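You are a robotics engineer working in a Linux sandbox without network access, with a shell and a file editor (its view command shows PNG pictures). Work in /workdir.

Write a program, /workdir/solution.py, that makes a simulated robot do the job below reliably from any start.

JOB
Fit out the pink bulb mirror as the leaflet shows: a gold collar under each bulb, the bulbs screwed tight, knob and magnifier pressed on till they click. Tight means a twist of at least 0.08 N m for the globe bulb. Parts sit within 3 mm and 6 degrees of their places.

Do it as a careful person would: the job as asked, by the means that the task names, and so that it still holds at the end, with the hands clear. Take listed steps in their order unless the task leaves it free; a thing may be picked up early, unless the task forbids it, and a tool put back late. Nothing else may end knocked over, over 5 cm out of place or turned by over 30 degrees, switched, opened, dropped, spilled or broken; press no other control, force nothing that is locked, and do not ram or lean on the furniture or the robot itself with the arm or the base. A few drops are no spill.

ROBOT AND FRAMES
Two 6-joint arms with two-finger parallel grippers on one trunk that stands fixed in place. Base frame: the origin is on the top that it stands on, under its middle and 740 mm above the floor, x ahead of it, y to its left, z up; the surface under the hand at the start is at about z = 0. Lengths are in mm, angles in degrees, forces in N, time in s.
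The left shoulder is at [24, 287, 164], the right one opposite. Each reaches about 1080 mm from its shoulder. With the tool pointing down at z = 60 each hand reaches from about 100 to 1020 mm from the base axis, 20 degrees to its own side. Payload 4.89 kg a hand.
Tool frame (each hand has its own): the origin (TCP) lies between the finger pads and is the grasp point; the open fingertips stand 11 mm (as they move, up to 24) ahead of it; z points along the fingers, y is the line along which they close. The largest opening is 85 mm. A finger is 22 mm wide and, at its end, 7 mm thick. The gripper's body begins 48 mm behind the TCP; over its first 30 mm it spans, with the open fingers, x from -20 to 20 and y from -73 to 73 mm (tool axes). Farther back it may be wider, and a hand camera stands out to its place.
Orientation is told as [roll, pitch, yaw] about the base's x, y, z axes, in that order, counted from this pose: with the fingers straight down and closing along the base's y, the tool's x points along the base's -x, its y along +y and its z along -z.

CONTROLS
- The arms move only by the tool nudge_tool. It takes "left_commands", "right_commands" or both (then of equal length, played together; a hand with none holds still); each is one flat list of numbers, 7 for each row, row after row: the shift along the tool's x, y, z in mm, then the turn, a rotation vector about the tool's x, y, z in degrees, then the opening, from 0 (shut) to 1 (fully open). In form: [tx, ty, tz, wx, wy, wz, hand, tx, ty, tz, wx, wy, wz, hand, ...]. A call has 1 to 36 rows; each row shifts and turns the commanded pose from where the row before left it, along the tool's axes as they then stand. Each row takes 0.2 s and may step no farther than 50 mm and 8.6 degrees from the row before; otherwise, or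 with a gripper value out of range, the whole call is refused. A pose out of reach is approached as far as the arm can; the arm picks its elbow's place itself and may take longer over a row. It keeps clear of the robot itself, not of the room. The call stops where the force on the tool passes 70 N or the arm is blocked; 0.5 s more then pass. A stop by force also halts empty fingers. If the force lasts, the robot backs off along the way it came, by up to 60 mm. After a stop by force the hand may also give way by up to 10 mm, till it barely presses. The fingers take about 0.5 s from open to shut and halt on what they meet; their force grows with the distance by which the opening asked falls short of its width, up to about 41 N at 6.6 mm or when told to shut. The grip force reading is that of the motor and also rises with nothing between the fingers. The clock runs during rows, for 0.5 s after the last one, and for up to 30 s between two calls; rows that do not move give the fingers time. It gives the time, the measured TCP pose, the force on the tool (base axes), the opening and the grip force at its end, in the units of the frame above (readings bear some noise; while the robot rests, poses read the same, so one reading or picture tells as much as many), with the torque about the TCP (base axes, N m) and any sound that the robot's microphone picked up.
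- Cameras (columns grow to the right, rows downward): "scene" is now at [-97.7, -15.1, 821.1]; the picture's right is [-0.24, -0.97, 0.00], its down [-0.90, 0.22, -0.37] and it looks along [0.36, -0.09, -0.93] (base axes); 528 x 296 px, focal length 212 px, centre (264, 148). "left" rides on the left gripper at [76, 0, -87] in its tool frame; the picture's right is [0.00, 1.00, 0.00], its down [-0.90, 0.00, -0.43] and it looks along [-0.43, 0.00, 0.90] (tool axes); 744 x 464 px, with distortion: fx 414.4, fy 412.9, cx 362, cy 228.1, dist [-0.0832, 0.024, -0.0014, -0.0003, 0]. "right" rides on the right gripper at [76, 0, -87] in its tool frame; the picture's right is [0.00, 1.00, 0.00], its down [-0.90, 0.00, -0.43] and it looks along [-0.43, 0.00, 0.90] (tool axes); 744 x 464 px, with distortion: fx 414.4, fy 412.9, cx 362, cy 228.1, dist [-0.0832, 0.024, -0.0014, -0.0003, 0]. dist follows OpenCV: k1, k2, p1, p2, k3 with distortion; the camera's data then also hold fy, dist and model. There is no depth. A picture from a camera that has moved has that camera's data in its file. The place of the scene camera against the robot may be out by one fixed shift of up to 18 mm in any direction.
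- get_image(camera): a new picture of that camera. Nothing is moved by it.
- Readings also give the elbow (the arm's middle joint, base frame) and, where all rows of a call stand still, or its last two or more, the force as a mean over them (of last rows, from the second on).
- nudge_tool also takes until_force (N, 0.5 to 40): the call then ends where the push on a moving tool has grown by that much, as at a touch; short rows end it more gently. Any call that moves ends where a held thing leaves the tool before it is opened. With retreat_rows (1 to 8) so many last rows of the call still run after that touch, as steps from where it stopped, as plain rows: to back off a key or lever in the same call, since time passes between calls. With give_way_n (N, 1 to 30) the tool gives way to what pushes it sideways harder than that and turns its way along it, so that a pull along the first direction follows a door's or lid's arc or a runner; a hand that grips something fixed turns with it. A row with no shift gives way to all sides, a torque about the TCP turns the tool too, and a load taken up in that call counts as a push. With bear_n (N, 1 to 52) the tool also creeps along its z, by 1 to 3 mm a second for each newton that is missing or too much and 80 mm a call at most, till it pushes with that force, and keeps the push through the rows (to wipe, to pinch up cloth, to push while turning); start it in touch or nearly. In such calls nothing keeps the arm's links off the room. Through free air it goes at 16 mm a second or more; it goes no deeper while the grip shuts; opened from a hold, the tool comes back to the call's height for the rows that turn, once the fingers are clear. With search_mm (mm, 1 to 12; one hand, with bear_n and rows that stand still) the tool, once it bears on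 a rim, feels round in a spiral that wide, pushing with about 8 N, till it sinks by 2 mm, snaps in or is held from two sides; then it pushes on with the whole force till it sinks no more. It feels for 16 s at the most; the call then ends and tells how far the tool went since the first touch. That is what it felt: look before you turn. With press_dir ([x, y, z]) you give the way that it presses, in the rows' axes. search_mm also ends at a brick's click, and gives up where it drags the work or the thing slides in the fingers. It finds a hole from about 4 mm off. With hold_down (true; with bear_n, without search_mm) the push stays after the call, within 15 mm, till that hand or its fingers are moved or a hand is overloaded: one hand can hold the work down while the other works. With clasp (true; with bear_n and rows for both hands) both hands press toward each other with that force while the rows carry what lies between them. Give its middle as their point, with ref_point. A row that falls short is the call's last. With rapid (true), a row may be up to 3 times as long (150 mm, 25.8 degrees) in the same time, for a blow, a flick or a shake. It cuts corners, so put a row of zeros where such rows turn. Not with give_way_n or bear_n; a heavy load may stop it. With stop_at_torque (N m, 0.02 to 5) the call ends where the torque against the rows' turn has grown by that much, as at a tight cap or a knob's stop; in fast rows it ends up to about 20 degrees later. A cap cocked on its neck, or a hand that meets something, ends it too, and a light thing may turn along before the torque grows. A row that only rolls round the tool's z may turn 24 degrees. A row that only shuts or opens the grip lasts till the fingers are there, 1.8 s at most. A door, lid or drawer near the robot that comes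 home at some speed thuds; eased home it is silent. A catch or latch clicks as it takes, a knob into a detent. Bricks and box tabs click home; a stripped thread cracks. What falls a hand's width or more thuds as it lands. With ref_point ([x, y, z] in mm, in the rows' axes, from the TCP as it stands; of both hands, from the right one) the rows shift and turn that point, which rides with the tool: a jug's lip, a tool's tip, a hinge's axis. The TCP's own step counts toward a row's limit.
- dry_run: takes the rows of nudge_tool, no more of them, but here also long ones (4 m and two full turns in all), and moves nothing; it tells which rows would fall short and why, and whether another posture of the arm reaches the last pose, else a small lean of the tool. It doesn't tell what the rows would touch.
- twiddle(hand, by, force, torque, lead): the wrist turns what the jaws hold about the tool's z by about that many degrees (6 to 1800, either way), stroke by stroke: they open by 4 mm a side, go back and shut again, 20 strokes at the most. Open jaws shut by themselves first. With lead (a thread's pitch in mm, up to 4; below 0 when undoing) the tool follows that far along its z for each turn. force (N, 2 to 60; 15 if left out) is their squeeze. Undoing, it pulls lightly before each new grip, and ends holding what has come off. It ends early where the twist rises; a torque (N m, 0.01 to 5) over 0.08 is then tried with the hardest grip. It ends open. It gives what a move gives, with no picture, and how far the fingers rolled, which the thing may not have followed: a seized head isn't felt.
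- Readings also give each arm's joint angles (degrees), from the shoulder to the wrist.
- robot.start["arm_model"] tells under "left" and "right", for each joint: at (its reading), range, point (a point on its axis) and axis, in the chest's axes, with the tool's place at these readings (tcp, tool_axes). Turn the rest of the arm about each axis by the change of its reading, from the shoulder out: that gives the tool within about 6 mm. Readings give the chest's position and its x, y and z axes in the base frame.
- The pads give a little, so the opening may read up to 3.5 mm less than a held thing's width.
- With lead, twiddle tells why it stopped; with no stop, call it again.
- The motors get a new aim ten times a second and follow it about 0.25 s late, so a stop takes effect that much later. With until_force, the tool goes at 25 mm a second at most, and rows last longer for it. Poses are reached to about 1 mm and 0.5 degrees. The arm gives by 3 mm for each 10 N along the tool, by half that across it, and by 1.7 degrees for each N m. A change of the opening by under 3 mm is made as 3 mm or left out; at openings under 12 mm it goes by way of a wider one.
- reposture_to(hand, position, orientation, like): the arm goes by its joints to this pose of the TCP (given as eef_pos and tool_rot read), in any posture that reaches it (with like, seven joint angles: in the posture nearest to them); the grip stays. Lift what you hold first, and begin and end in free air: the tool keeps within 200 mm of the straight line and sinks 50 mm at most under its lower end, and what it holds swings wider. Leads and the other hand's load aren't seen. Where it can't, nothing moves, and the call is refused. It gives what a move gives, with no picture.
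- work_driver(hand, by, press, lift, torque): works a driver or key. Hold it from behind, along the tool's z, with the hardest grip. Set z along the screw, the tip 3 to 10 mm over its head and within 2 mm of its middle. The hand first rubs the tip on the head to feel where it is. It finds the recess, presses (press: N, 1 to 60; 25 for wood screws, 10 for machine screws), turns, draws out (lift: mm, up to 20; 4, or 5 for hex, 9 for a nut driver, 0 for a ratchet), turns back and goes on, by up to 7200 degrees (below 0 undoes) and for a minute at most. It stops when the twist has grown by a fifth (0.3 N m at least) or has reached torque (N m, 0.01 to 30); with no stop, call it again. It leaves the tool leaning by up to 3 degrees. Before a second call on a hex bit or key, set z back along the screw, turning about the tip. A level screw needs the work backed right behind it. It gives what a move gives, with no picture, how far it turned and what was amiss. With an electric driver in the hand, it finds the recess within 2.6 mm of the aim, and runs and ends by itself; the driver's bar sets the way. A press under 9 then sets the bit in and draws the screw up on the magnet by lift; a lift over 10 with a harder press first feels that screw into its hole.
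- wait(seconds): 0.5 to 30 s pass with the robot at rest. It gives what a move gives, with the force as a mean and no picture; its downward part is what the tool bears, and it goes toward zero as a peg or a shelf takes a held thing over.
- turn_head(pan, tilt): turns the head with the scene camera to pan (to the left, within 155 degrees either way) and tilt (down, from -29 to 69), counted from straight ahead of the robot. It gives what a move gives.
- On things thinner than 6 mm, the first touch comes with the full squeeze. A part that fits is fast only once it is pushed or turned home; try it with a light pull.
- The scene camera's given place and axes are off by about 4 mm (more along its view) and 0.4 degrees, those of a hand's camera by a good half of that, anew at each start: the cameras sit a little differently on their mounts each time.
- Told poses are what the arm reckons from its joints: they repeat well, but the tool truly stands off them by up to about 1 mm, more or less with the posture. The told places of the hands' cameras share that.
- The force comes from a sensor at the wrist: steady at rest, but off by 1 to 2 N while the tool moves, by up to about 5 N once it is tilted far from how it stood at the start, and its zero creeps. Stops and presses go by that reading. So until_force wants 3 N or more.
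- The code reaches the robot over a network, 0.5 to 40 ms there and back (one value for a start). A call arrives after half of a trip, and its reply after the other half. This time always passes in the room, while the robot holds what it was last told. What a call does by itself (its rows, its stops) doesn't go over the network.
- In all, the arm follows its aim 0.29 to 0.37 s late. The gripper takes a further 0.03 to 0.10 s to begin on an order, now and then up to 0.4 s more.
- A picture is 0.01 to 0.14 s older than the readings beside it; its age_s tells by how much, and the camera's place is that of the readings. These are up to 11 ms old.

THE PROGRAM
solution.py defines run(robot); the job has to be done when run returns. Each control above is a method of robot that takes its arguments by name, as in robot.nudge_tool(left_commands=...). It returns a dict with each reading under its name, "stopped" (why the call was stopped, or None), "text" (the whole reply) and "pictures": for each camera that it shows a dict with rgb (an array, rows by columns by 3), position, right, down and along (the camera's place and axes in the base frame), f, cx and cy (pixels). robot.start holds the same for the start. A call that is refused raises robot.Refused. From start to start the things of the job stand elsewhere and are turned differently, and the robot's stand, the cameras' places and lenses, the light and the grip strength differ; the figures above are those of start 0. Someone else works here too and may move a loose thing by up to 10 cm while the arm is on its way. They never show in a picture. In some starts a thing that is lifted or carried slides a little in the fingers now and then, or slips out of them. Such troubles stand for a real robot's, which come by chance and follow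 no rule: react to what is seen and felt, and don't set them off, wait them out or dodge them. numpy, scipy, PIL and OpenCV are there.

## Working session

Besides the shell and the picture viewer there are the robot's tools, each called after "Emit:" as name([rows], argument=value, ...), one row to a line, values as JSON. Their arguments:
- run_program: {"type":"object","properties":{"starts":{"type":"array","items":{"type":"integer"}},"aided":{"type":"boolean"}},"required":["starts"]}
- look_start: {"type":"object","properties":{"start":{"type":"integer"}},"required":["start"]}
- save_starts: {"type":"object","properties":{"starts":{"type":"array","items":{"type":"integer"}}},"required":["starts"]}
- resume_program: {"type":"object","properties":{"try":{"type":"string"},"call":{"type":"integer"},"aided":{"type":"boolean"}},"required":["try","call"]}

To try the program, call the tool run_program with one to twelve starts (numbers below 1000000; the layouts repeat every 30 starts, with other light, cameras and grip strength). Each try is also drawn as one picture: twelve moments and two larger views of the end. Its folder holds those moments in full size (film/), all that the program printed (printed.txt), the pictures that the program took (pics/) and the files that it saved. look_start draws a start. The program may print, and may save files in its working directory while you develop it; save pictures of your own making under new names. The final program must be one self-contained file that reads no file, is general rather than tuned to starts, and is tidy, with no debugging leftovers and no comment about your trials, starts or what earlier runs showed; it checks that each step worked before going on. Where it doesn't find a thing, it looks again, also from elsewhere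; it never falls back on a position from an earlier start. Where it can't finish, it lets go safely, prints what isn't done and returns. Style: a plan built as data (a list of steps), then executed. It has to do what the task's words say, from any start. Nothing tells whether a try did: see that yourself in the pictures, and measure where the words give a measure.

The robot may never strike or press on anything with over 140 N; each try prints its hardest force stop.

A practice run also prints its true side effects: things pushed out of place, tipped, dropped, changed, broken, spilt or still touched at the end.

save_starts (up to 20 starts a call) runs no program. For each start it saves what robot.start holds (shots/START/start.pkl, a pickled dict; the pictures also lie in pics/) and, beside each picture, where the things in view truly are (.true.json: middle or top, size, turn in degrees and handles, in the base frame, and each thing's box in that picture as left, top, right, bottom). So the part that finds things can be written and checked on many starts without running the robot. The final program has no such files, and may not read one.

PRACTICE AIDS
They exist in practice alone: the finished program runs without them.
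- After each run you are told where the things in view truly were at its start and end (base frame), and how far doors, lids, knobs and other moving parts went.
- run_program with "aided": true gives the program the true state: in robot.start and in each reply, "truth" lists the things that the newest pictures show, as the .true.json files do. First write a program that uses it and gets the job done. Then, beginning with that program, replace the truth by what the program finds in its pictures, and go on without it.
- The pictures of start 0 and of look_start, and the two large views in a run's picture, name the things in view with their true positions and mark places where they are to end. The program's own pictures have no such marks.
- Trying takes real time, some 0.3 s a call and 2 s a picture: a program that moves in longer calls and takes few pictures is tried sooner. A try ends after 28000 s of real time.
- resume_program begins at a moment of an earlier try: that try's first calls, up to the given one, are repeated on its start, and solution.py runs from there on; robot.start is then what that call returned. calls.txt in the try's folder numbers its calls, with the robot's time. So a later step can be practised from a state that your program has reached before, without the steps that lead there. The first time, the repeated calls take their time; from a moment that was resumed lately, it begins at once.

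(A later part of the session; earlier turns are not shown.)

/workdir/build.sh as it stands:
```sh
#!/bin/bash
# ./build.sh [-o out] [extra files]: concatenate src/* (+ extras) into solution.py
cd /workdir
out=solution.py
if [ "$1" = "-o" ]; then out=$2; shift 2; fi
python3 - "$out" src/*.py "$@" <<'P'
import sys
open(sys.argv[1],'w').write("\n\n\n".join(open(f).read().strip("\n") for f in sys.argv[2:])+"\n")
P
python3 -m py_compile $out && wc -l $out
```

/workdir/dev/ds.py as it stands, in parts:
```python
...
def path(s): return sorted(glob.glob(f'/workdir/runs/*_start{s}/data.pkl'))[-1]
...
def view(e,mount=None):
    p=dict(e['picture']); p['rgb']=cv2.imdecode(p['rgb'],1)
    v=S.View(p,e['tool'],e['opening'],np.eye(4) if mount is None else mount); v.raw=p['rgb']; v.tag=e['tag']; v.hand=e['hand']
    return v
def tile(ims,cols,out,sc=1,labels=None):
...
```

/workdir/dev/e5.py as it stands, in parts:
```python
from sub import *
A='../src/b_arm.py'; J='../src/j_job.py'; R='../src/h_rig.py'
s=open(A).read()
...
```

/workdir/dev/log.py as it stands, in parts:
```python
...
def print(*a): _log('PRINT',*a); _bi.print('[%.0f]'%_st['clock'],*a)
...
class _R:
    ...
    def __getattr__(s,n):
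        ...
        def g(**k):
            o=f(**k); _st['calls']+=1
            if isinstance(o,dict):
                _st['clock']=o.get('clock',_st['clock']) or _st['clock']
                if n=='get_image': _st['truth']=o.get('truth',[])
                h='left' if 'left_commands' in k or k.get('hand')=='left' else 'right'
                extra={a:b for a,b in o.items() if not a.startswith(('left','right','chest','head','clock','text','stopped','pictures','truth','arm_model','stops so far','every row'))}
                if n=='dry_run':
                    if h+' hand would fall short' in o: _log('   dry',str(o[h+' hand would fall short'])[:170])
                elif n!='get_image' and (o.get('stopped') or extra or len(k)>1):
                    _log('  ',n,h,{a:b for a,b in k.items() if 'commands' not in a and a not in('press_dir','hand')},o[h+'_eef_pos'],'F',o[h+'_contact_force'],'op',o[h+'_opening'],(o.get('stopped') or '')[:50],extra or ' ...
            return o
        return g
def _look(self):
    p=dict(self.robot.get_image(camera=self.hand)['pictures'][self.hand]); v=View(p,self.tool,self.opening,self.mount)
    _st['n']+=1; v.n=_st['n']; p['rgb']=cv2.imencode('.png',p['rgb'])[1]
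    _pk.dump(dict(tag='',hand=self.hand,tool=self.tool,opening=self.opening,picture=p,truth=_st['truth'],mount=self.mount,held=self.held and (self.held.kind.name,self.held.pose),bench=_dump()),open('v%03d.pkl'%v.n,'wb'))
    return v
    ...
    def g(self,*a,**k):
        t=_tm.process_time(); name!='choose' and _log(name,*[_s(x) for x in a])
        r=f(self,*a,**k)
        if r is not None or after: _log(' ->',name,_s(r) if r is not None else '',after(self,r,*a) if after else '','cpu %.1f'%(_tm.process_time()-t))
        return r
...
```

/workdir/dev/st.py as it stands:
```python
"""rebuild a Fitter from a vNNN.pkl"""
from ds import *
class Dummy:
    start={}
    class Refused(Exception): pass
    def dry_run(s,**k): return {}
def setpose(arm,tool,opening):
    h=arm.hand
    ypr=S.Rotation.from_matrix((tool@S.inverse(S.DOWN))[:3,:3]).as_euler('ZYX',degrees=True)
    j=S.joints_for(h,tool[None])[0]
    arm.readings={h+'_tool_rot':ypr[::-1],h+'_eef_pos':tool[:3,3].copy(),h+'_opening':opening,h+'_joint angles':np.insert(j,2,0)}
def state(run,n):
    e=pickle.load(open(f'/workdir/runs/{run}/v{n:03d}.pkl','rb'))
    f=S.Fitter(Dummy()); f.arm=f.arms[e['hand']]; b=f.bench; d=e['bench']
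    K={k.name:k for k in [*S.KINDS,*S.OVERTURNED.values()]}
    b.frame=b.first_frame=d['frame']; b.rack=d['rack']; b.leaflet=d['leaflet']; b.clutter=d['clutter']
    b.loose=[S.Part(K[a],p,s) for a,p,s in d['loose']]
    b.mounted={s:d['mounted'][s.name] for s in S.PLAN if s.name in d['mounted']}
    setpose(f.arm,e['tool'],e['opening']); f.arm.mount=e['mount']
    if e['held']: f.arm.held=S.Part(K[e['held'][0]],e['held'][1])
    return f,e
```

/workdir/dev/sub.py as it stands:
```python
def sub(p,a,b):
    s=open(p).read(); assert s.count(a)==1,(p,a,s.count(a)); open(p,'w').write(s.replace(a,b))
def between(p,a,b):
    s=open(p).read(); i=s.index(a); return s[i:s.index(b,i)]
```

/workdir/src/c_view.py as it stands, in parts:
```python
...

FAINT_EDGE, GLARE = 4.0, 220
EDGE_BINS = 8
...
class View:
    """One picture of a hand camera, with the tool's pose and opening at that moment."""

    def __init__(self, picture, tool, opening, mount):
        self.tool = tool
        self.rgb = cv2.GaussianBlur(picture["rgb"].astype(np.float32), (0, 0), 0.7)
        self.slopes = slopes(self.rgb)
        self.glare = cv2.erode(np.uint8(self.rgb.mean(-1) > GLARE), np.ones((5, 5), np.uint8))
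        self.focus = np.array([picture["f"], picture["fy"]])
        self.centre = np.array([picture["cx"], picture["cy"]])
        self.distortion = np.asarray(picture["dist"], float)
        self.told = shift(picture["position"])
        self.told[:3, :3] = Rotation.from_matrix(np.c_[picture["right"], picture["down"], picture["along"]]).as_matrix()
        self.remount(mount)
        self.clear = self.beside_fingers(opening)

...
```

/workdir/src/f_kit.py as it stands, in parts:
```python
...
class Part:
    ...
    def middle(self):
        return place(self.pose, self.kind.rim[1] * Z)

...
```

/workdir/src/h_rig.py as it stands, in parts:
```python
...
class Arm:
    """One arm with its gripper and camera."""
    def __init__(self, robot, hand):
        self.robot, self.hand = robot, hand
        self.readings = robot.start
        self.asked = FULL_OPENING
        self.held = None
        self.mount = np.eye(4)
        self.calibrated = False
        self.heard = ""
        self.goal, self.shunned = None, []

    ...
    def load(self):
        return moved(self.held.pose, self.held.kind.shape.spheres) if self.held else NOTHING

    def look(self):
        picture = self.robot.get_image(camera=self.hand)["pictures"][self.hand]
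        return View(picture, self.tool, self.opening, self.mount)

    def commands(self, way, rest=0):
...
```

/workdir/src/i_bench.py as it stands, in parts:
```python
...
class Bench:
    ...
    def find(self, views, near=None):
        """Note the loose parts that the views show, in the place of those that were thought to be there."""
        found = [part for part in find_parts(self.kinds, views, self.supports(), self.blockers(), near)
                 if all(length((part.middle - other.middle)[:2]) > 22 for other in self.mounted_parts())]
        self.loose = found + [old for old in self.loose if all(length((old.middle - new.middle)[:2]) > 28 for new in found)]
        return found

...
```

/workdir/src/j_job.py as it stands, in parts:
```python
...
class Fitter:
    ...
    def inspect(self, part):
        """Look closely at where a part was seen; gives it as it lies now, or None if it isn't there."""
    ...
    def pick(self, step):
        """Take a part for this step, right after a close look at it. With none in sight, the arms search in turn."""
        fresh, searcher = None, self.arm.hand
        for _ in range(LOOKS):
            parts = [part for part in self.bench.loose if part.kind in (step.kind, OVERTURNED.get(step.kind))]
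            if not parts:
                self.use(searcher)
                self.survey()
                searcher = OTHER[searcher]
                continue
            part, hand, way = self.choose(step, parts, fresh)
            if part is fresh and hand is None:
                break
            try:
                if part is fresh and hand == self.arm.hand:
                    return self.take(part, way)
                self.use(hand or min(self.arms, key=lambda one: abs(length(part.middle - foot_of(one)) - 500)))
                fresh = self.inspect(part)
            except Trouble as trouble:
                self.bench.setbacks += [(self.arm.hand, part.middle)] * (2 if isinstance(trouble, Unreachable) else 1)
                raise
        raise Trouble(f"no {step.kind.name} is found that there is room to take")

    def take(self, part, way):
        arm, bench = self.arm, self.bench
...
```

```bash
cd /workdir/dev && ls ../runs/027_start98/pics | head -8; ls ../runs/027_start98/pics | wc -l; cat > c1.py <<'P'
import pickle,cv2,numpy as np,glob
ims=[]
for fn in sorted(glob.glob('/workdir/runs/027_start98/v*.pkl'))[:120]:
    d=pickle.load(open(fn,'rb'))
    im=cv2.imdecode(d['picture']['rgb'],1)[:,:,::-1].copy()
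    print(fn[-7:-4],d['hand'][0],int(im.mean()),int(np.percentile(im,99)),end=' | ')
    if d['hand']=='right' and len(ims)<2: ims.append(im)
print(d['picture'].keys())
for n in ('right','left'):
    fs=glob.glob('/workdir/runs/027_start98/pics/000_%s.png'%n)
    ims.append(cv2.imread(fs[0]) if fs else ims[0]*0)
cv2.imwrite('/workdir/view/a.png',np.vstack([np.hstack(ims[:2]),np.hstack(ims[2:])]))
P
python3 c1.py
```

```text
000_left.json
000_left.png
000_right.json
000_right.png
000_scene.json
000_scene.png
009_left.json
009_left.png
572
001 l 118 254 | 002 l 121 245 | 003 l 121 238 | 004 l 100 244 | 005 l 114 253 | 006 l 97 237 | 007 l 106 240 | 008 l 119 236 | 009 l 114 239 | 010 l 121 254 | 011 l 119 253 | 012 l 113 227 | 013 l 115 209 | 014 l 122 244 | 015 l 111 226 | 016 l 109 236 | 017 l 121 252 | 018 l 118 214 | 019 l 106 206 | 020 l 115 248 | 021 l 110 250 | 022 l 120 243 | 023 l 116 227 | 024 l 123 255 | 025 l 102 255 | 026 l 112 255 | 027 l 106 242 | 028 l 96 208 | 029 l 101 220 | 030 l 105 224 | 031 l 118 249 | 032 l 103 255 | 033 l 85 237 | 034 l 84 172 | 035 l 121 255 | 036 l 107 255 | 037 r 53 120 | 038 r 56 122 | 039 r 69 139 | 040 r 61 133 | 041 r 57 114 | 042 r 63 115 | 043 r 47 100 | 044 r 54 124 | 045 r 57 130 | 046 r 63 118 | 047 r 62 112 | 048 l 115 255 | 049 l 125 228 | 050 l 129 230 | 051 l 113 249 | 052 l 106 251 | 053 l 100 235 | 054 l 124 246 | 055 l 136 255 | 056 l 132 255 | 057 l 126 254 | 058 l 123 245 | 059 l 130 255 | 060 l 89 248 | 061 l 87 246 | 062 l 93 246 | 063 l 112 254 | 064 l 110 231 | 065 l 105 255 | 066 r 42 119 | 067 r 44 122 | 068 r 41 116 | 069 r 39 120 | 070 r 39 129 | 071 r 43 132 | 072 r 44 115 | 073 r 40 114 | 074 r 50 108 | 075 r 45 97 | 076 l 118 235 | 077 l 116 239 | 078 l 131 248 | 079 l 100 230 | 080 l 93 236 | 081 l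 99 255 | 082 l 98 248 | 083 r 45 127 | 084 r 38 116 | 085 r 47 128 | 086 r 44 121 | 087 r 41 136 | 088 r 42 131 | 089 r 40 119 | 090 r 40 119 | 091 r 52 120 | 092 r 38 127 | 093 r 62 137 | 094 r 55 127 | 095 r 63 129 | 096 r 47 117 | 097 r 55 135 | 098 l 136 249 | 099 l 117 255 | 100 l 141 238 | 101 l 116 244 | 102 l 111 241 | 103 l 103 243 | 104 l 122 249 | 105 r 43 122 | 106 r 40 122 | 107 r 42 120 | 108 r 40 116 | 109 r 47 123 | 110 r 44 124 | 111 r 37 129 | 112 r 41 130 | 113 l 125 226 | 114 l 110 198 | 115 r 65 135 | 116 r 49 121 | 117 r 53 135 | 118 r 56 133 | 119 r 54 118 | 120 r 51 134 | dict_keys(['position', 'right', 'down', 'along', 'f', 'cx', 'cy', 'fy', 'dist', 'model', 'age_s', 'rgb'])
```

View /workdir/view/a.png

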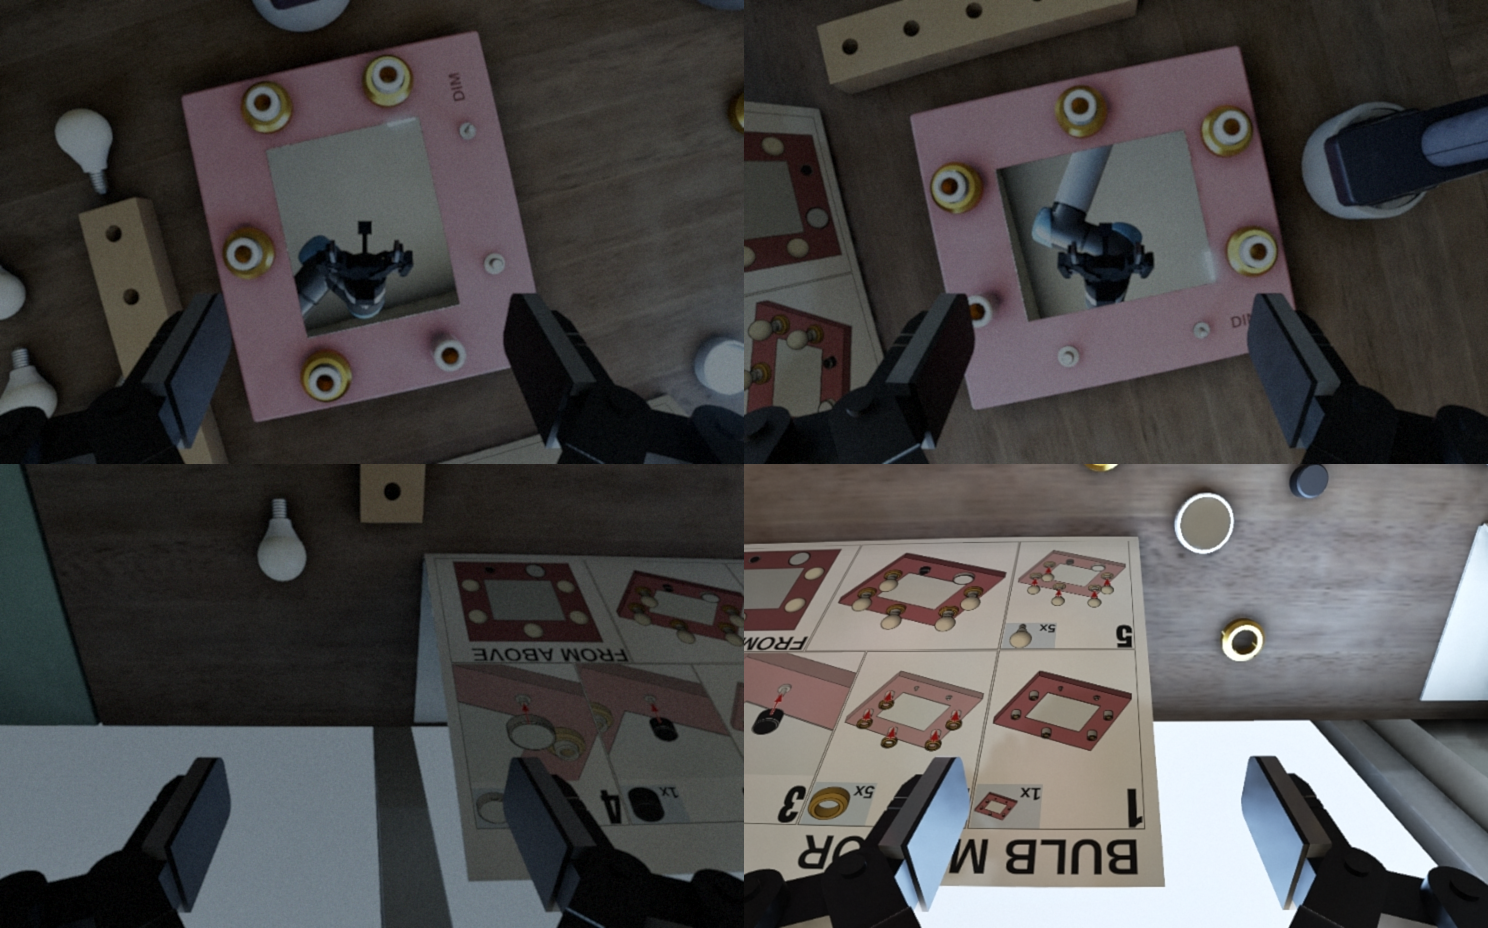

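Emit:
save_starts(starts=[200,201,202,203,204,205,206,207,208,209,210,211,212,213,214,215,216,217,218,219])

```text
shots/200: start.pkl, pics/000_scene.true.json, pics/000_right.true.json, pics/000_left.true.json
shots/201: start.pkl, pics/000_scene.true.json, pics/000_right.true.json, pics/000_left.true.json
shots/202: start.pkl, pics/000_scene.true.json, pics/000_right.true.json, pics/000_left.true.json
shots/203: start.pkl, pics/000_scene.true.json, pics/000_right.true.json, pics/000_left.true.json
shots/204: start.pkl, pics/000_scene.true.json, pics/000_right.true.json, pics/000_left.true.json
shots/205: start.pkl, pics/000_scene.true.json, pics/000_right.true.json, pics/000_left.true.json
shots/206: start.pkl, pics/000_scene.true.json, pics/000_right.true.json, pics/000_left.true.json
shots/207: start.pkl, pics/000_scene.true.json, pics/000_right.true.json, pics/000_left.true.json
shots/208: start.pkl, pics/000_scene.true.json, pics/000_right.true.json, pics/000_left.true.json
shots/209: start.pkl, pics/000_scene.true.json, pics/000_right.true.json, pics/000_left.true.json
shots/210: start.pkl, pics/000_scene.true.json, pics/000_right.true.json, pics/000_left.true.json
shots/211: start.pkl, pics/000_scene.true.json, pics/000_right.true.json, pics/000_left.true.json
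shots/212: start.pkl, pics/000_scene.true.json, pics/000_right.true.json, pics/000_left.true.json
shots/213: start.pkl, pics/000_scene.true.json, pics/000_right.true.json, pics/000_left.true.json
shots/214: start.pkl, pics/000_scene.true.json, pics/000_right.true.json, pics/000_left.true.json
shots/215: start.pkl, pics/000_scene.true.json, pics/000_right.true.json, pics/000_left.true.json
shots/216: start.pkl, pics/000_scene.true.json, pics/000_right.true.json, pics/000_left.true.json
shots/217: start.pkl, pics/000_scene.true.json, pics/000_right.true.json, pics/000_left.true.json
shots/218: start.pkl, pics/000_scene.true.json, pics/000_right.true.json, pics/000_left.true.json
shots/219: start.pkl, pics/000_scene.true.json, pics/000_right.true.json, pics/000_left.true.json
```

Emit:
save_starts(starts=[220,221,222,223,224,225,226,227,228,229,230,231,232,233,234,235,236,237,238,239])

```text
shots/220: start.pkl, pics/000_scene.true.json, pics/000_right.true.json, pics/000_left.true.json
shots/221: start.pkl, pics/000_scene.true.json, pics/000_right.true.json, pics/000_left.true.json
shots/222: start.pkl, pics/000_scene.true.json, pics/000_right.true.json, pics/000_left.true.json
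shots/223: start.pkl, pics/000_scene.true.json, pics/000_right.true.json, pics/000_left.true.json
shots/224: start.pkl, pics/000_scene.true.json, pics/000_right.true.json, pics/000_left.true.json
shots/225: start.pkl, pics/000_scene.true.json, pics/000_right.true.json, pics/000_left.true.json
shots/226: start.pkl, pics/000_scene.true.json, pics/000_right.true.json, pics/000_left.true.json
shots/227: start.pkl, pics/000_scene.true.json, pics/000_right.true.json, pics/000_left.true.json
shots/228: start.pkl, pics/000_scene.true.json, pics/000_right.true.json, pics/000_left.true.json
shots/229: start.pkl, pics/000_scene.true.json, pics/000_right.true.json, pics/000_left.true.json
shots/230: start.pkl, pics/000_scene.true.json, pics/000_right.true.json, pics/000_left.true.json
shots/231: start.pkl, pics/000_scene.true.json, pics/000_right.true.json, pics/000_left.true.json
shots/232: start.pkl, pics/000_scene.true.json, pics/000_right.true.json, pics/000_left.true.json
shots/233: start.pkl, pics/000_scene.true.json, pics/000_right.true.json, pics/000_left.true.json
shots/234: start.pkl, pics/000_scene.true.json, pics/000_right.true.json, pics/000_left.true.json
shots/235: start.pkl, pics/000_scene.true.json, pics/000_right.true.json, pics/000_left.true.json
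shots/236: start.pkl, pics/000_scene.true.json, pics/000_right.true.json, pics/000_left.true.json
shots/237: start.pkl, pics/000_scene.true.json, pics/000_right.true.json, pics/000_left.true.json
shots/238: start.pkl, pics/000_scene.true.json, pics/000_right.true.json, pics/000_left.true.json
shots/239: start.pkl, pics/000_scene.true.json, pics/000_right.true.json, pics/000_left.true.json
```

Emit:
save_starts(starts=[240,241,242,243,244,245,246,247,248,249,250,251,252,253,254,255,256,257,258,259])

```text
shots/240: start.pkl, pics/000_scene.true.json, pics/000_right.true.json, pics/000_left.true.json
shots/241: start.pkl, pics/000_scene.true.json, pics/000_right.true.json, pics/000_left.true.json
shots/242: start.pkl, pics/000_scene.true.json, pics/000_right.true.json, pics/000_left.true.json
shots/243: start.pkl, pics/000_scene.true.json, pics/000_right.true.json, pics/000_left.true.json
shots/244: start.pkl, pics/000_scene.true.json, pics/000_right.true.json, pics/000_left.true.json
shots/245: start.pkl, pics/000_scene.true.json, pics/000_right.true.json, pics/000_left.true.json
shots/246: start.pkl, pics/000_scene.true.json, pics/000_right.true.json, pics/000_left.true.json
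shots/247: start.pkl, pics/000_scene.true.json, pics/000_right.true.json, pics/000_left.true.json
shots/248: start.pkl, pics/000_scene.true.json, pics/000_right.true.json, pics/000_left.true.json
shots/249: start.pkl, pics/000_scene.true.json, pics/000_right.true.json, pics/000_left.true.json
shots/250: start.pkl, pics/000_scene.true.json, pics/000_right.true.json, pics/000_left.true.json
shots/251: start.pkl, pics/000_scene.true.json, pics/000_right.true.json, pics/000_left.true.json
shots/252: start.pkl, pics/000_scene.true.json, pics/000_right.true.json, pics/000_left.true.json
shots/253: start.pkl, pics/000_scene.true.json, pics/000_right.true.json, pics/000_left.true.json
shots/254: start.pkl, pics/000_scene.true.json, pics/000_right.true.json, pics/000_left.true.json
shots/255: start.pkl, pics/000_scene.true.json, pics/000_right.true.json, pics/000_left.true.json
shots/256: start.pkl, pics/000_scene.true.json, pics/000_right.true.json, pics/000_left.true.json
shots/257: start.pkl, pics/000_scene.true.json, pics/000_right.true.json, pics/000_left.true.json
shots/258: start.pkl, pics/000_scene.true.json, pics/000_right.true.json, pics/000_left.true.json
shots/259: start.pkl, pics/000_scene.true.json, pics/000_right.true.json, pics/000_left.true.json
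```

Emit:
save_starts(starts=[260,261,262,263,264,265,266,267,268,269,270,271,272,273,274,275,276,277,278,279])

```text
shots/260: start.pkl, pics/000_scene.true.json, pics/000_right.true.json, pics/000_left.true.json
shots/261: start.pkl, pics/000_scene.true.json, pics/000_right.true.json, pics/000_left.true.json
shots/262: start.pkl, pics/000_scene.true.json, pics/000_right.true.json, pics/000_left.true.json
shots/263: start.pkl, pics/000_scene.true.json, pics/000_right.true.json, pics/000_left.true.json
shots/264: start.pkl, pics/000_scene.true.json, pics/000_right.true.json, pics/000_left.true.json
shots/265: start.pkl, pics/000_scene.true.json, pics/000_right.true.json, pics/000_left.true.json
shots/266: start.pkl, pics/000_scene.true.json, pics/000_right.true.json, pics/000_left.true.json
shots/267: start.pkl, pics/000_scene.true.json, pics/000_right.true.json, pics/000_left.true.json
shots/268: start.pkl, pics/000_scene.true.json, pics/000_right.true.json, pics/000_left.true.json
shots/269: start.pkl, pics/000_scene.true.json, pics/000_right.true.json, pics/000_left.true.json
shots/270: start.pkl, pics/000_scene.true.json, pics/000_right.true.json, pics/000_left.true.json
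shots/271: start.pkl, pics/000_scene.true.json, pics/000_right.true.json, pics/000_left.true.json
shots/272: start.pkl, pics/000_scene.true.json, pics/000_right.true.json, pics/000_left.true.json
shots/273: start.pkl, pics/000_scene.true.json, pics/000_right.true.json, pics/000_left.true.json
shots/274: start.pkl, pics/000_scene.true.json, pics/000_right.true.json, pics/000_left.true.json
shots/275: start.pkl, pics/000_scene.true.json, pics/000_right.true.json, pics/000_left.true.json
shots/276: start.pkl, pics/000_scene.true.json, pics/000_right.true.json, pics/000_left.true.json
shots/277: start.pkl, pics/000_scene.true.json, pics/000_right.true.json, pics/000_left.true.json
shots/278: start.pkl, pics/000_scene.true.json, pics/000_right.true.json, pics/000_left.true.json
shots/279: start.pkl, pics/000_scene.true.json, pics/000_right.true.json, pics/000_left.true.json
```

Emit:
save_starts(starts=[280,281,282,283,284,285,286,287,288,289,290,291,292,293,294,295,296,297,298,299])

```text
shots/280: start.pkl, pics/000_scene.true.json, pics/000_right.true.json, pics/000_left.true.json
shots/281: start.pkl, pics/000_scene.true.json, pics/000_right.true.json, pics/000_left.true.json
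shots/282: start.pkl, pics/000_scene.true.json, pics/000_right.true.json, pics/000_left.true.json
shots/283: start.pkl, pics/000_scene.true.json, pics/000_right.true.json, pics/000_left.true.json
shots/284: start.pkl, pics/000_scene.true.json, pics/000_right.true.json, pics/000_left.true.json
shots/285: start.pkl, pics/000_scene.true.json, pics/000_right.true.json, pics/000_left.true.json
shots/286: start.pkl, pics/000_scene.true.json, pics/000_right.true.json, pics/000_left.true.json
shots/287: start.pkl, pics/000_scene.true.json, pics/000_right.true.json, pics/000_left.true.json
shots/288: start.pkl, pics/000_scene.true.json, pics/000_right.true.json, pics/000_left.true.json
shots/289: start.pkl, pics/000_scene.true.json, pics/000_right.true.json, pics/000_left.true.json
shots/290: start.pkl, pics/000_scene.true.json, pics/000_right.true.json, pics/000_left.true.json
shots/291: start.pkl, pics/000_scene.true.json, pics/000_right.true.json, pics/000_left.true.json
shots/292: start.pkl, pics/000_scene.true.json, pics/000_right.true.json, pics/000_left.true.json
shots/293: start.pkl, pics/000_scene.true.json, pics/000_right.true.json, pics/000_left.true.json
shots/294: start.pkl, pics/000_scene.true.json, pics/000_right.true.json, pics/000_left.true.json
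shots/295: start.pkl, pics/000_scene.true.json, pics/000_right.true.json, pics/000_left.true.json
shots/296: start.pkl, pics/000_scene.true.json, pics/000_right.true.json, pics/000_left.true.json
shots/297: start.pkl, pics/000_scene.true.json, pics/000_right.true.json, pics/000_left.true.json
shots/298: start.pkl, pics/000_scene.true.json, pics/000_right.true.json, pics/000_left.true.json
shots/299: start.pkl, pics/000_scene.true.json, pics/000_right.true.json, pics/000_left.true.json
```

Emit:
save_starts(starts=[300,301,302,303,304,305,306,307,308,309,310,311,312,313,314,315,316,317,318,319])

```text
shots/300: start.pkl, pics/000_scene.true.json, pics/000_right.true.json, pics/000_left.true.json
shots/301: start.pkl, pics/000_scene.true.json, pics/000_right.true.json, pics/000_left.true.json
shots/302: start.pkl, pics/000_scene.true.json, pics/000_right.true.json, pics/000_left.true.json
shots/303: start.pkl, pics/000_scene.true.json, pics/000_right.true.json, pics/000_left.true.json
shots/304: start.pkl, pics/000_scene.true.json, pics/000_right.true.json, pics/000_left.true.json
shots/305: start.pkl, pics/000_scene.true.json, pics/000_right.true.json, pics/000_left.true.json
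shots/306: start.pkl, pics/000_scene.true.json, pics/000_right.true.json, pics/000_left.true.json
shots/307: start.pkl, pics/000_scene.true.json, pics/000_right.true.json, pics/000_left.true.json
shots/308: start.pkl, pics/000_scene.true.json, pics/000_right.true.json, pics/000_left.true.json
shots/309: start.pkl, pics/000_scene.true.json, pics/000_right.true.json, pics/000_left.true.json
shots/310: start.pkl, pics/000_scene.true.json, pics/000_right.true.json, pics/000_left.true.json
shots/311: start.pkl, pics/000_scene.true.json, pics/000_right.true.json, pics/000_left.true.json
shots/312: start.pkl, pics/000_scene.true.json, pics/000_right.true.json, pics/000_left.true.json
shots/313: start.pkl, pics/000_scene.true.json, pics/000_right.true.json, pics/000_left.true.json
shots/314: start.pkl, pics/000_scene.true.json, pics/000_right.true.json, pics/000_left.true.json
shots/315: start.pkl, pics/000_scene.true.json, pics/000_right.true.json, pics/000_left.true.json
shots/316: start.pkl, pics/000_scene.true.json, pics/000_right.true.json, pics/000_left.true.json
shots/317: start.pkl, pics/000_scene.true.json, pics/000_right.true.json, pics/000_left.true.json
shots/318: start.pkl, pics/000_scene.true.json, pics/000_right.true.json, pics/000_left.true.json
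shots/319: start.pkl, pics/000_scene.true.json, pics/000_right.true.json, pics/000_left.true.json
```

```bash
cd /workdir/dev; cat > c3.py <<'P'
import glob,cv2,numpy as np,os,pickle
rows=[]
for fn in glob.glob('/workdir/shots/*/pics/000_*.png')+['/workdir/runs/027_start98/pics/000_right.png']:
    if 'scene' in fn: continue
    im=cv2.imread(fn)[:,:,::-1].astype(np.float32); g=im.mean(-1)
    s=fn.split('/')[-3]; h=fn.split('_')[-1][0]
    lap=cv2.filter2D(g,-1,np.array([[1,-2,1],[-2,4,-2],[1,-2,1]],np.float32))/6
    noise=np.median(np.abs(lap)[(g>20)&(g<240)])*1.48
    gr=np.hypot(cv2.Sobel(g,-1,1,0,scale=1/8),cv2.Sobel(g,-1,0,1,scale=1/8))
    g2=cv2.GaussianBlur(g,(0,0),1.5); gr2=np.hypot(cv2.Sobel(g2,-1,1,0,scale=1/8),cv2.Sobel(g2,-1,0,1,scale=1/8))
    sharp=np.percentile(gr,99.5)/np.percentile(gr2,99.5)
    m=im[(g>40)&(g<230)].mean(0)
    rows.append(dict(s=s,h=h,fn=fn,med=np.median(g),p99=np.percentile(g,99),mean=g.mean(),noise=noise,sharp=sharp,rb=m[0]/m[2],gm=m[1]/(m[0]+m[2])*2))
pickle.dump(rows,open('c3.pkl','wb'))
for k in ('med','p99','noise','sharp','rb','gm'):
    r=sorted(rows,key=lambda x:x[k]); f=lambda x:'%s%s:%.2f'%(x['s'],x['h'],x[k])
    print(k,'low',*map(f,r[:7]),'| mid',f(r[len(r)//2]),'| high',*map(f,r[-7:]))
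print(len(rows))
P
python3 c3.py
```

```text
med low 027_start98r:40.33 286r:57.33 244r:62.67 9r:63.00 29r:64.00 269r:65.33 4r:65.33 | mid 220l:120.67 | high 29l:162.33 14l:165.33 237l:166.33 235l:167.67 278l:186.33 304r:204.00 240r:254.00
p99 low 027_start98r:126.00 271r:191.67 12r:199.33 7r:202.33 290l:203.67 8r:204.67 270r:208.67 | mid 250l:244.33 | high 214l:255.00 266l:255.00 312l:255.00 240l:255.00 240r:255.00 28r:255.00 247l:255.00
noise low 245r:0.33 305r:0.33 277l:0.33 314r:0.33 12r:0.33 16r:0.33 269r:0.33 | mid 8r:0.66 | high 256l:1.07 311l:1.15 208r:1.15 22l:1.15 11l:1.15 20l:1.15 10r:1.15
sharp low 240l:1.32 290l:1.37 316l:1.39 5l:1.39 304l:1.40 21l:1.40 260l:1.41 | mid 260r:1.70 | high 293r:2.01 223l:2.01 318r:2.03 276l:2.05 216l:2.06 3r:2.13 292l:2.13
rb low 18l:0.86 205l:0.90 027_start98r:0.90 243l:0.92 228l:0.93 278l:0.93 295l:0.93 | mid 305r:1.09 | high 205r:1.25 21r:1.25 259r:1.27 228r:1.27 243r:1.27 319r:1.29 247r:1.30
gm low 251l:0.93 296r:0.94 228r:0.95 281r:0.95 11l:0.95 21r:0.95 259r:0.95 | mid 250l:0.98 | high 224r:1.02 231l:1.02 027_start98r:1.02 254r:1.03 284r:1.03 314r:1.04 249r:1.04
301
```

```bash
cd /workdir/dev && cat > c4.py <<'P'
from ds import *
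names=['240r','304r','278l','235l','286r','244r','271r','240l','290l','247r','205l','256l']
ims=[cv2.imread('/workdir/shots/%s/pics/000_%s.png'%(n[:-1],{'l':'left','r':'right'}[n[-1]]))[:,:,::-1] for n in names]
tile(ims,3,'/workdir/view/a.png',0.7,names)
P
python3 c4.py
```

```text
(no output)
```

View /workdir/view/a.png

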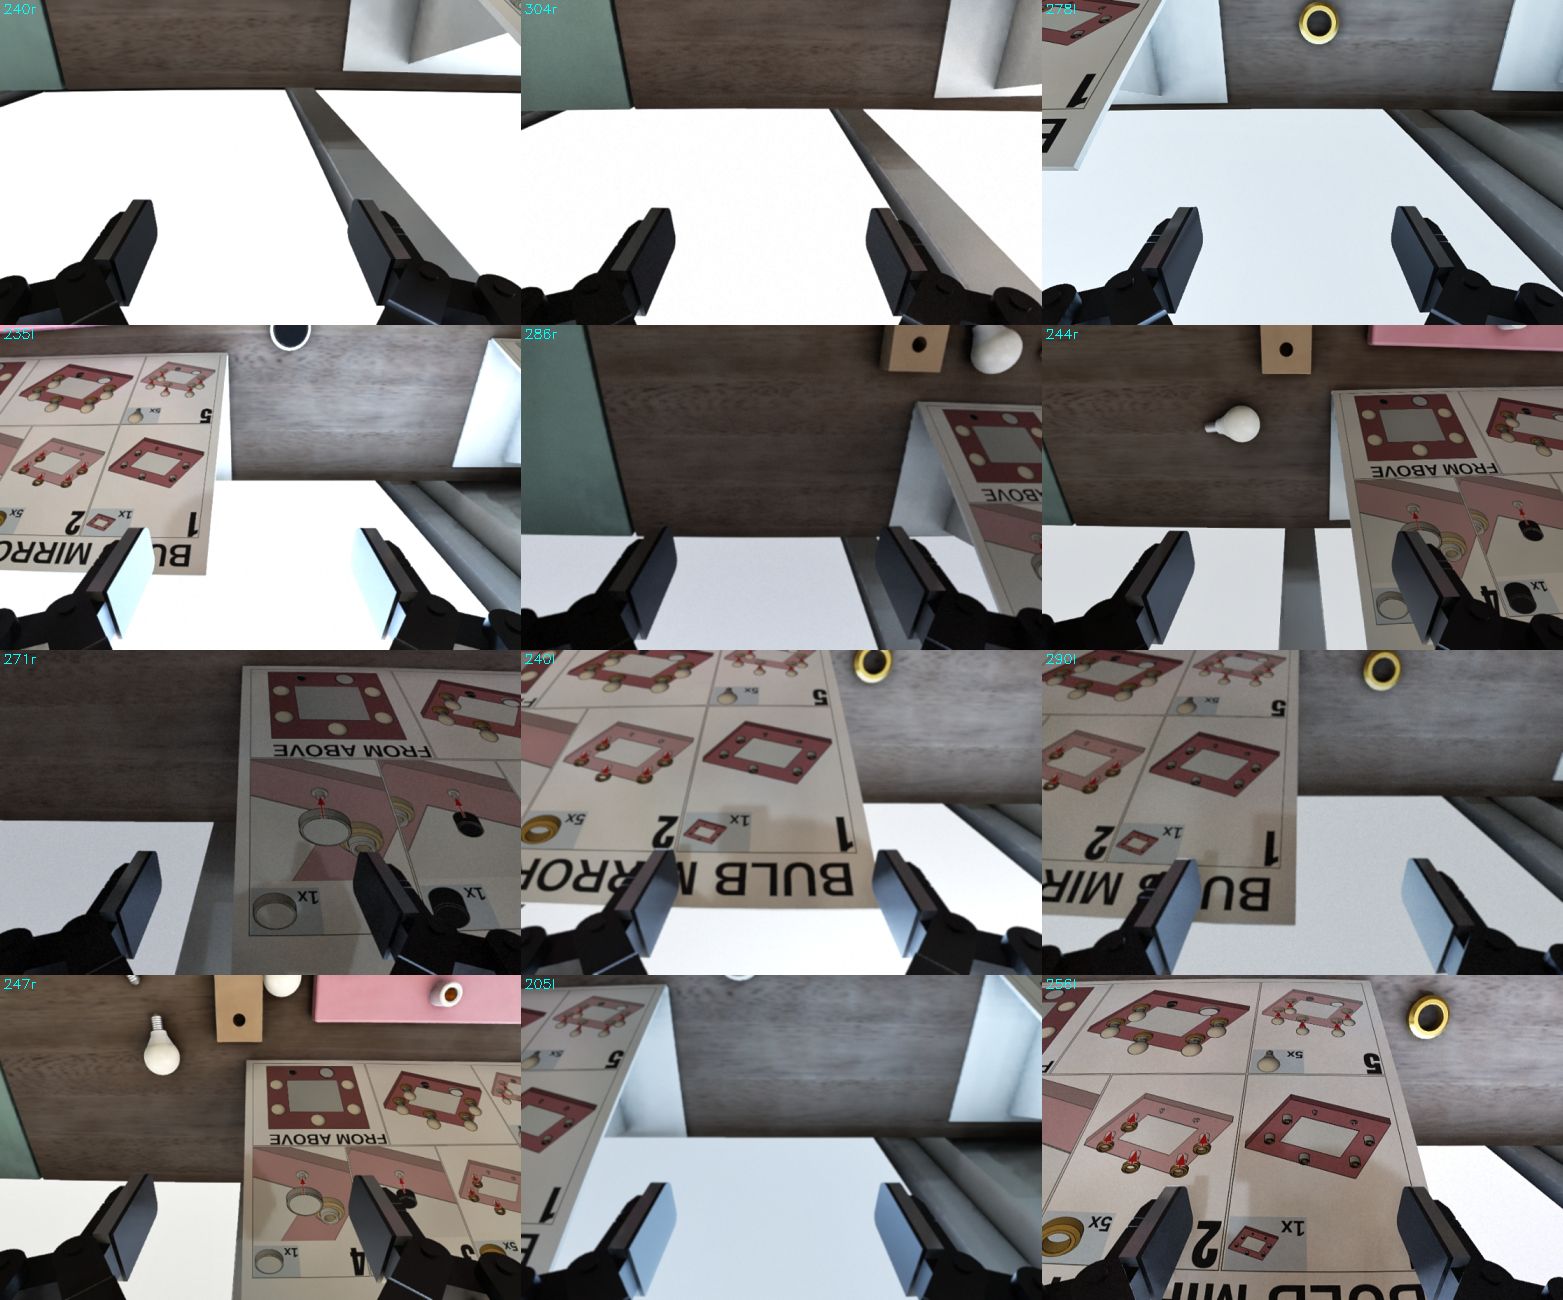

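```bash
cd /workdir && python3 - <<'P'
import sys; sys.path.insert(0,'dev')
from sub import sub
sub('src/c_view.py','FAINT_EDGE, GLARE = 4.0, 220','FAINT_EDGE, GLARE, WHITE = 4.0, 220, 240')
sub('src/c_view.py','''    def __init__(self, picture, tool, opening, mount):
        self.tool = tool
        self.rgb = cv2.GaussianBlur(picture["rgb"].astype(np.float32), (0, 0), 0.7)
''','''    def __init__(self, picture, tool, opening, mount, gain):
        self.tool = tool
        self.rgb = cv2.GaussianBlur(np.float32(gain * picture["rgb"]), (0, 0), 0.7)
''')
sub('src/h_rig.py','''        self.mount = np.eye(4)
        self.calibrated''','''        self.mount, self.brightest = np.eye(4), 1.0
        self.calibrated''')
sub('src/h_rig.py','''        picture = self.robot.get_image(camera=self.hand)["pictures"][self.hand]
        return View(picture, self.tool, self.opening, self.mount)
''','''        """A picture; that of a dim camera is brightened till the brightest that it has shown is white."""
        picture = self.robot.get_image(camera=self.hand)["pictures"][self.hand]
        self.brightest = max(self.brightest, np.percentile(picture["rgb"].mean(-1), 99.5))
        return View(picture, self.tool, self.opening, self.mount, max(1.0, WHITE / self.brightest))
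''')
sub('dev/log.py','''                if n=='get_image': _st['truth']=o.get('truth',[])''','''                if n=='get_image': _st['truth']=o.get('truth',[]); _st['pic']=o['pictures'][k['camera']]''')
sub('dev/log.py','''def _look(self):
    p=dict(self.robot.get_image(camera=self.hand)['pictures'][self.hand]); v=View(p,self.tool,self.opening,self.mount)
''','''_look0=Arm.look
def _look(self):
    v=_look0(self); p=dict(_st['pic'])
''')
sub('dev/log.py',"truth=_st['truth'],mount=self.mount,held","truth=_st['truth'],gain=max(1.0,WHITE/self.brightest),mount=self.mount,held")
sub('dev/ds.py',"np.eye(4) if mount is None else mount)","np.eye(4) if mount is None else mount,e.get('gain',1.0))")
P
./build.sh dev/log.py; cd dev; cat > c5.py <<'P'
from st import *
for ns in ((66,67),(68,69),(70,71),(72,73)):
    f,e=state('027_start98',ns[0]); vs=[]
    for n in ns:
        _,e=state('027_start98',n); e['gain']=240/140; vs.append(view(e,e['mount']))
    f.bench.loose=[]
    print([(p.kind.name,p.middle.round(),round(p.support,2)) for p in f.bench.find(vs)])
P
python3 c5.py
```

```text
1880 solution.py
[('bulb', array([ 357., -289.,   23.]), np.float64(0.83)), ('bulb', array([ 319., -353.,   23.]), np.float64(0.83)), ('bulb', array([ 213., -353.,   25.]), np.float64(0.77))]
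[('bulb', array([ 213., -355.,   22.]), np.float64(0.92)), ('bulb', array([ 318., -354.,   23.]), np.float64(0.8))]
[('bulb', array([ 359., -288.,   24.]), np.float64(0.87)), ('bulb', array([ 478., -324.,   23.]), np.float64(0.84))]
[('bulb', array([ 318., -353.,   23.]), np.float64(0.85)), ('bulb', array([ 355., -288.,   26.]), np.float64(0.58))]
```

```bash
cd /workdir && python3 - <<'P'
import sys; sys.path.insert(0,'dev')
from sub import sub
sub('src/j_job.py','''                fresh = self.inspect(part)
            except Trouble as trouble:
                self.bench.setbacks += [(self.arm.hand, part.middle)] * (2 if isinstance(trouble, Unreachable) else 1)
                raise
''','''                fresh = self.inspect(part)
            except Trouble as trouble:
                self.bench.setbacks += [(self.arm.hand, part.middle)] * (2 if isinstance(trouble, Unreachable) else 1)
                raise
            if fresh is None:
                self.bench.setbacks.append((self.arm.hand, part.middle))
''')
P
./build.sh dev/log.py
```

```text
1882 solution.py
```

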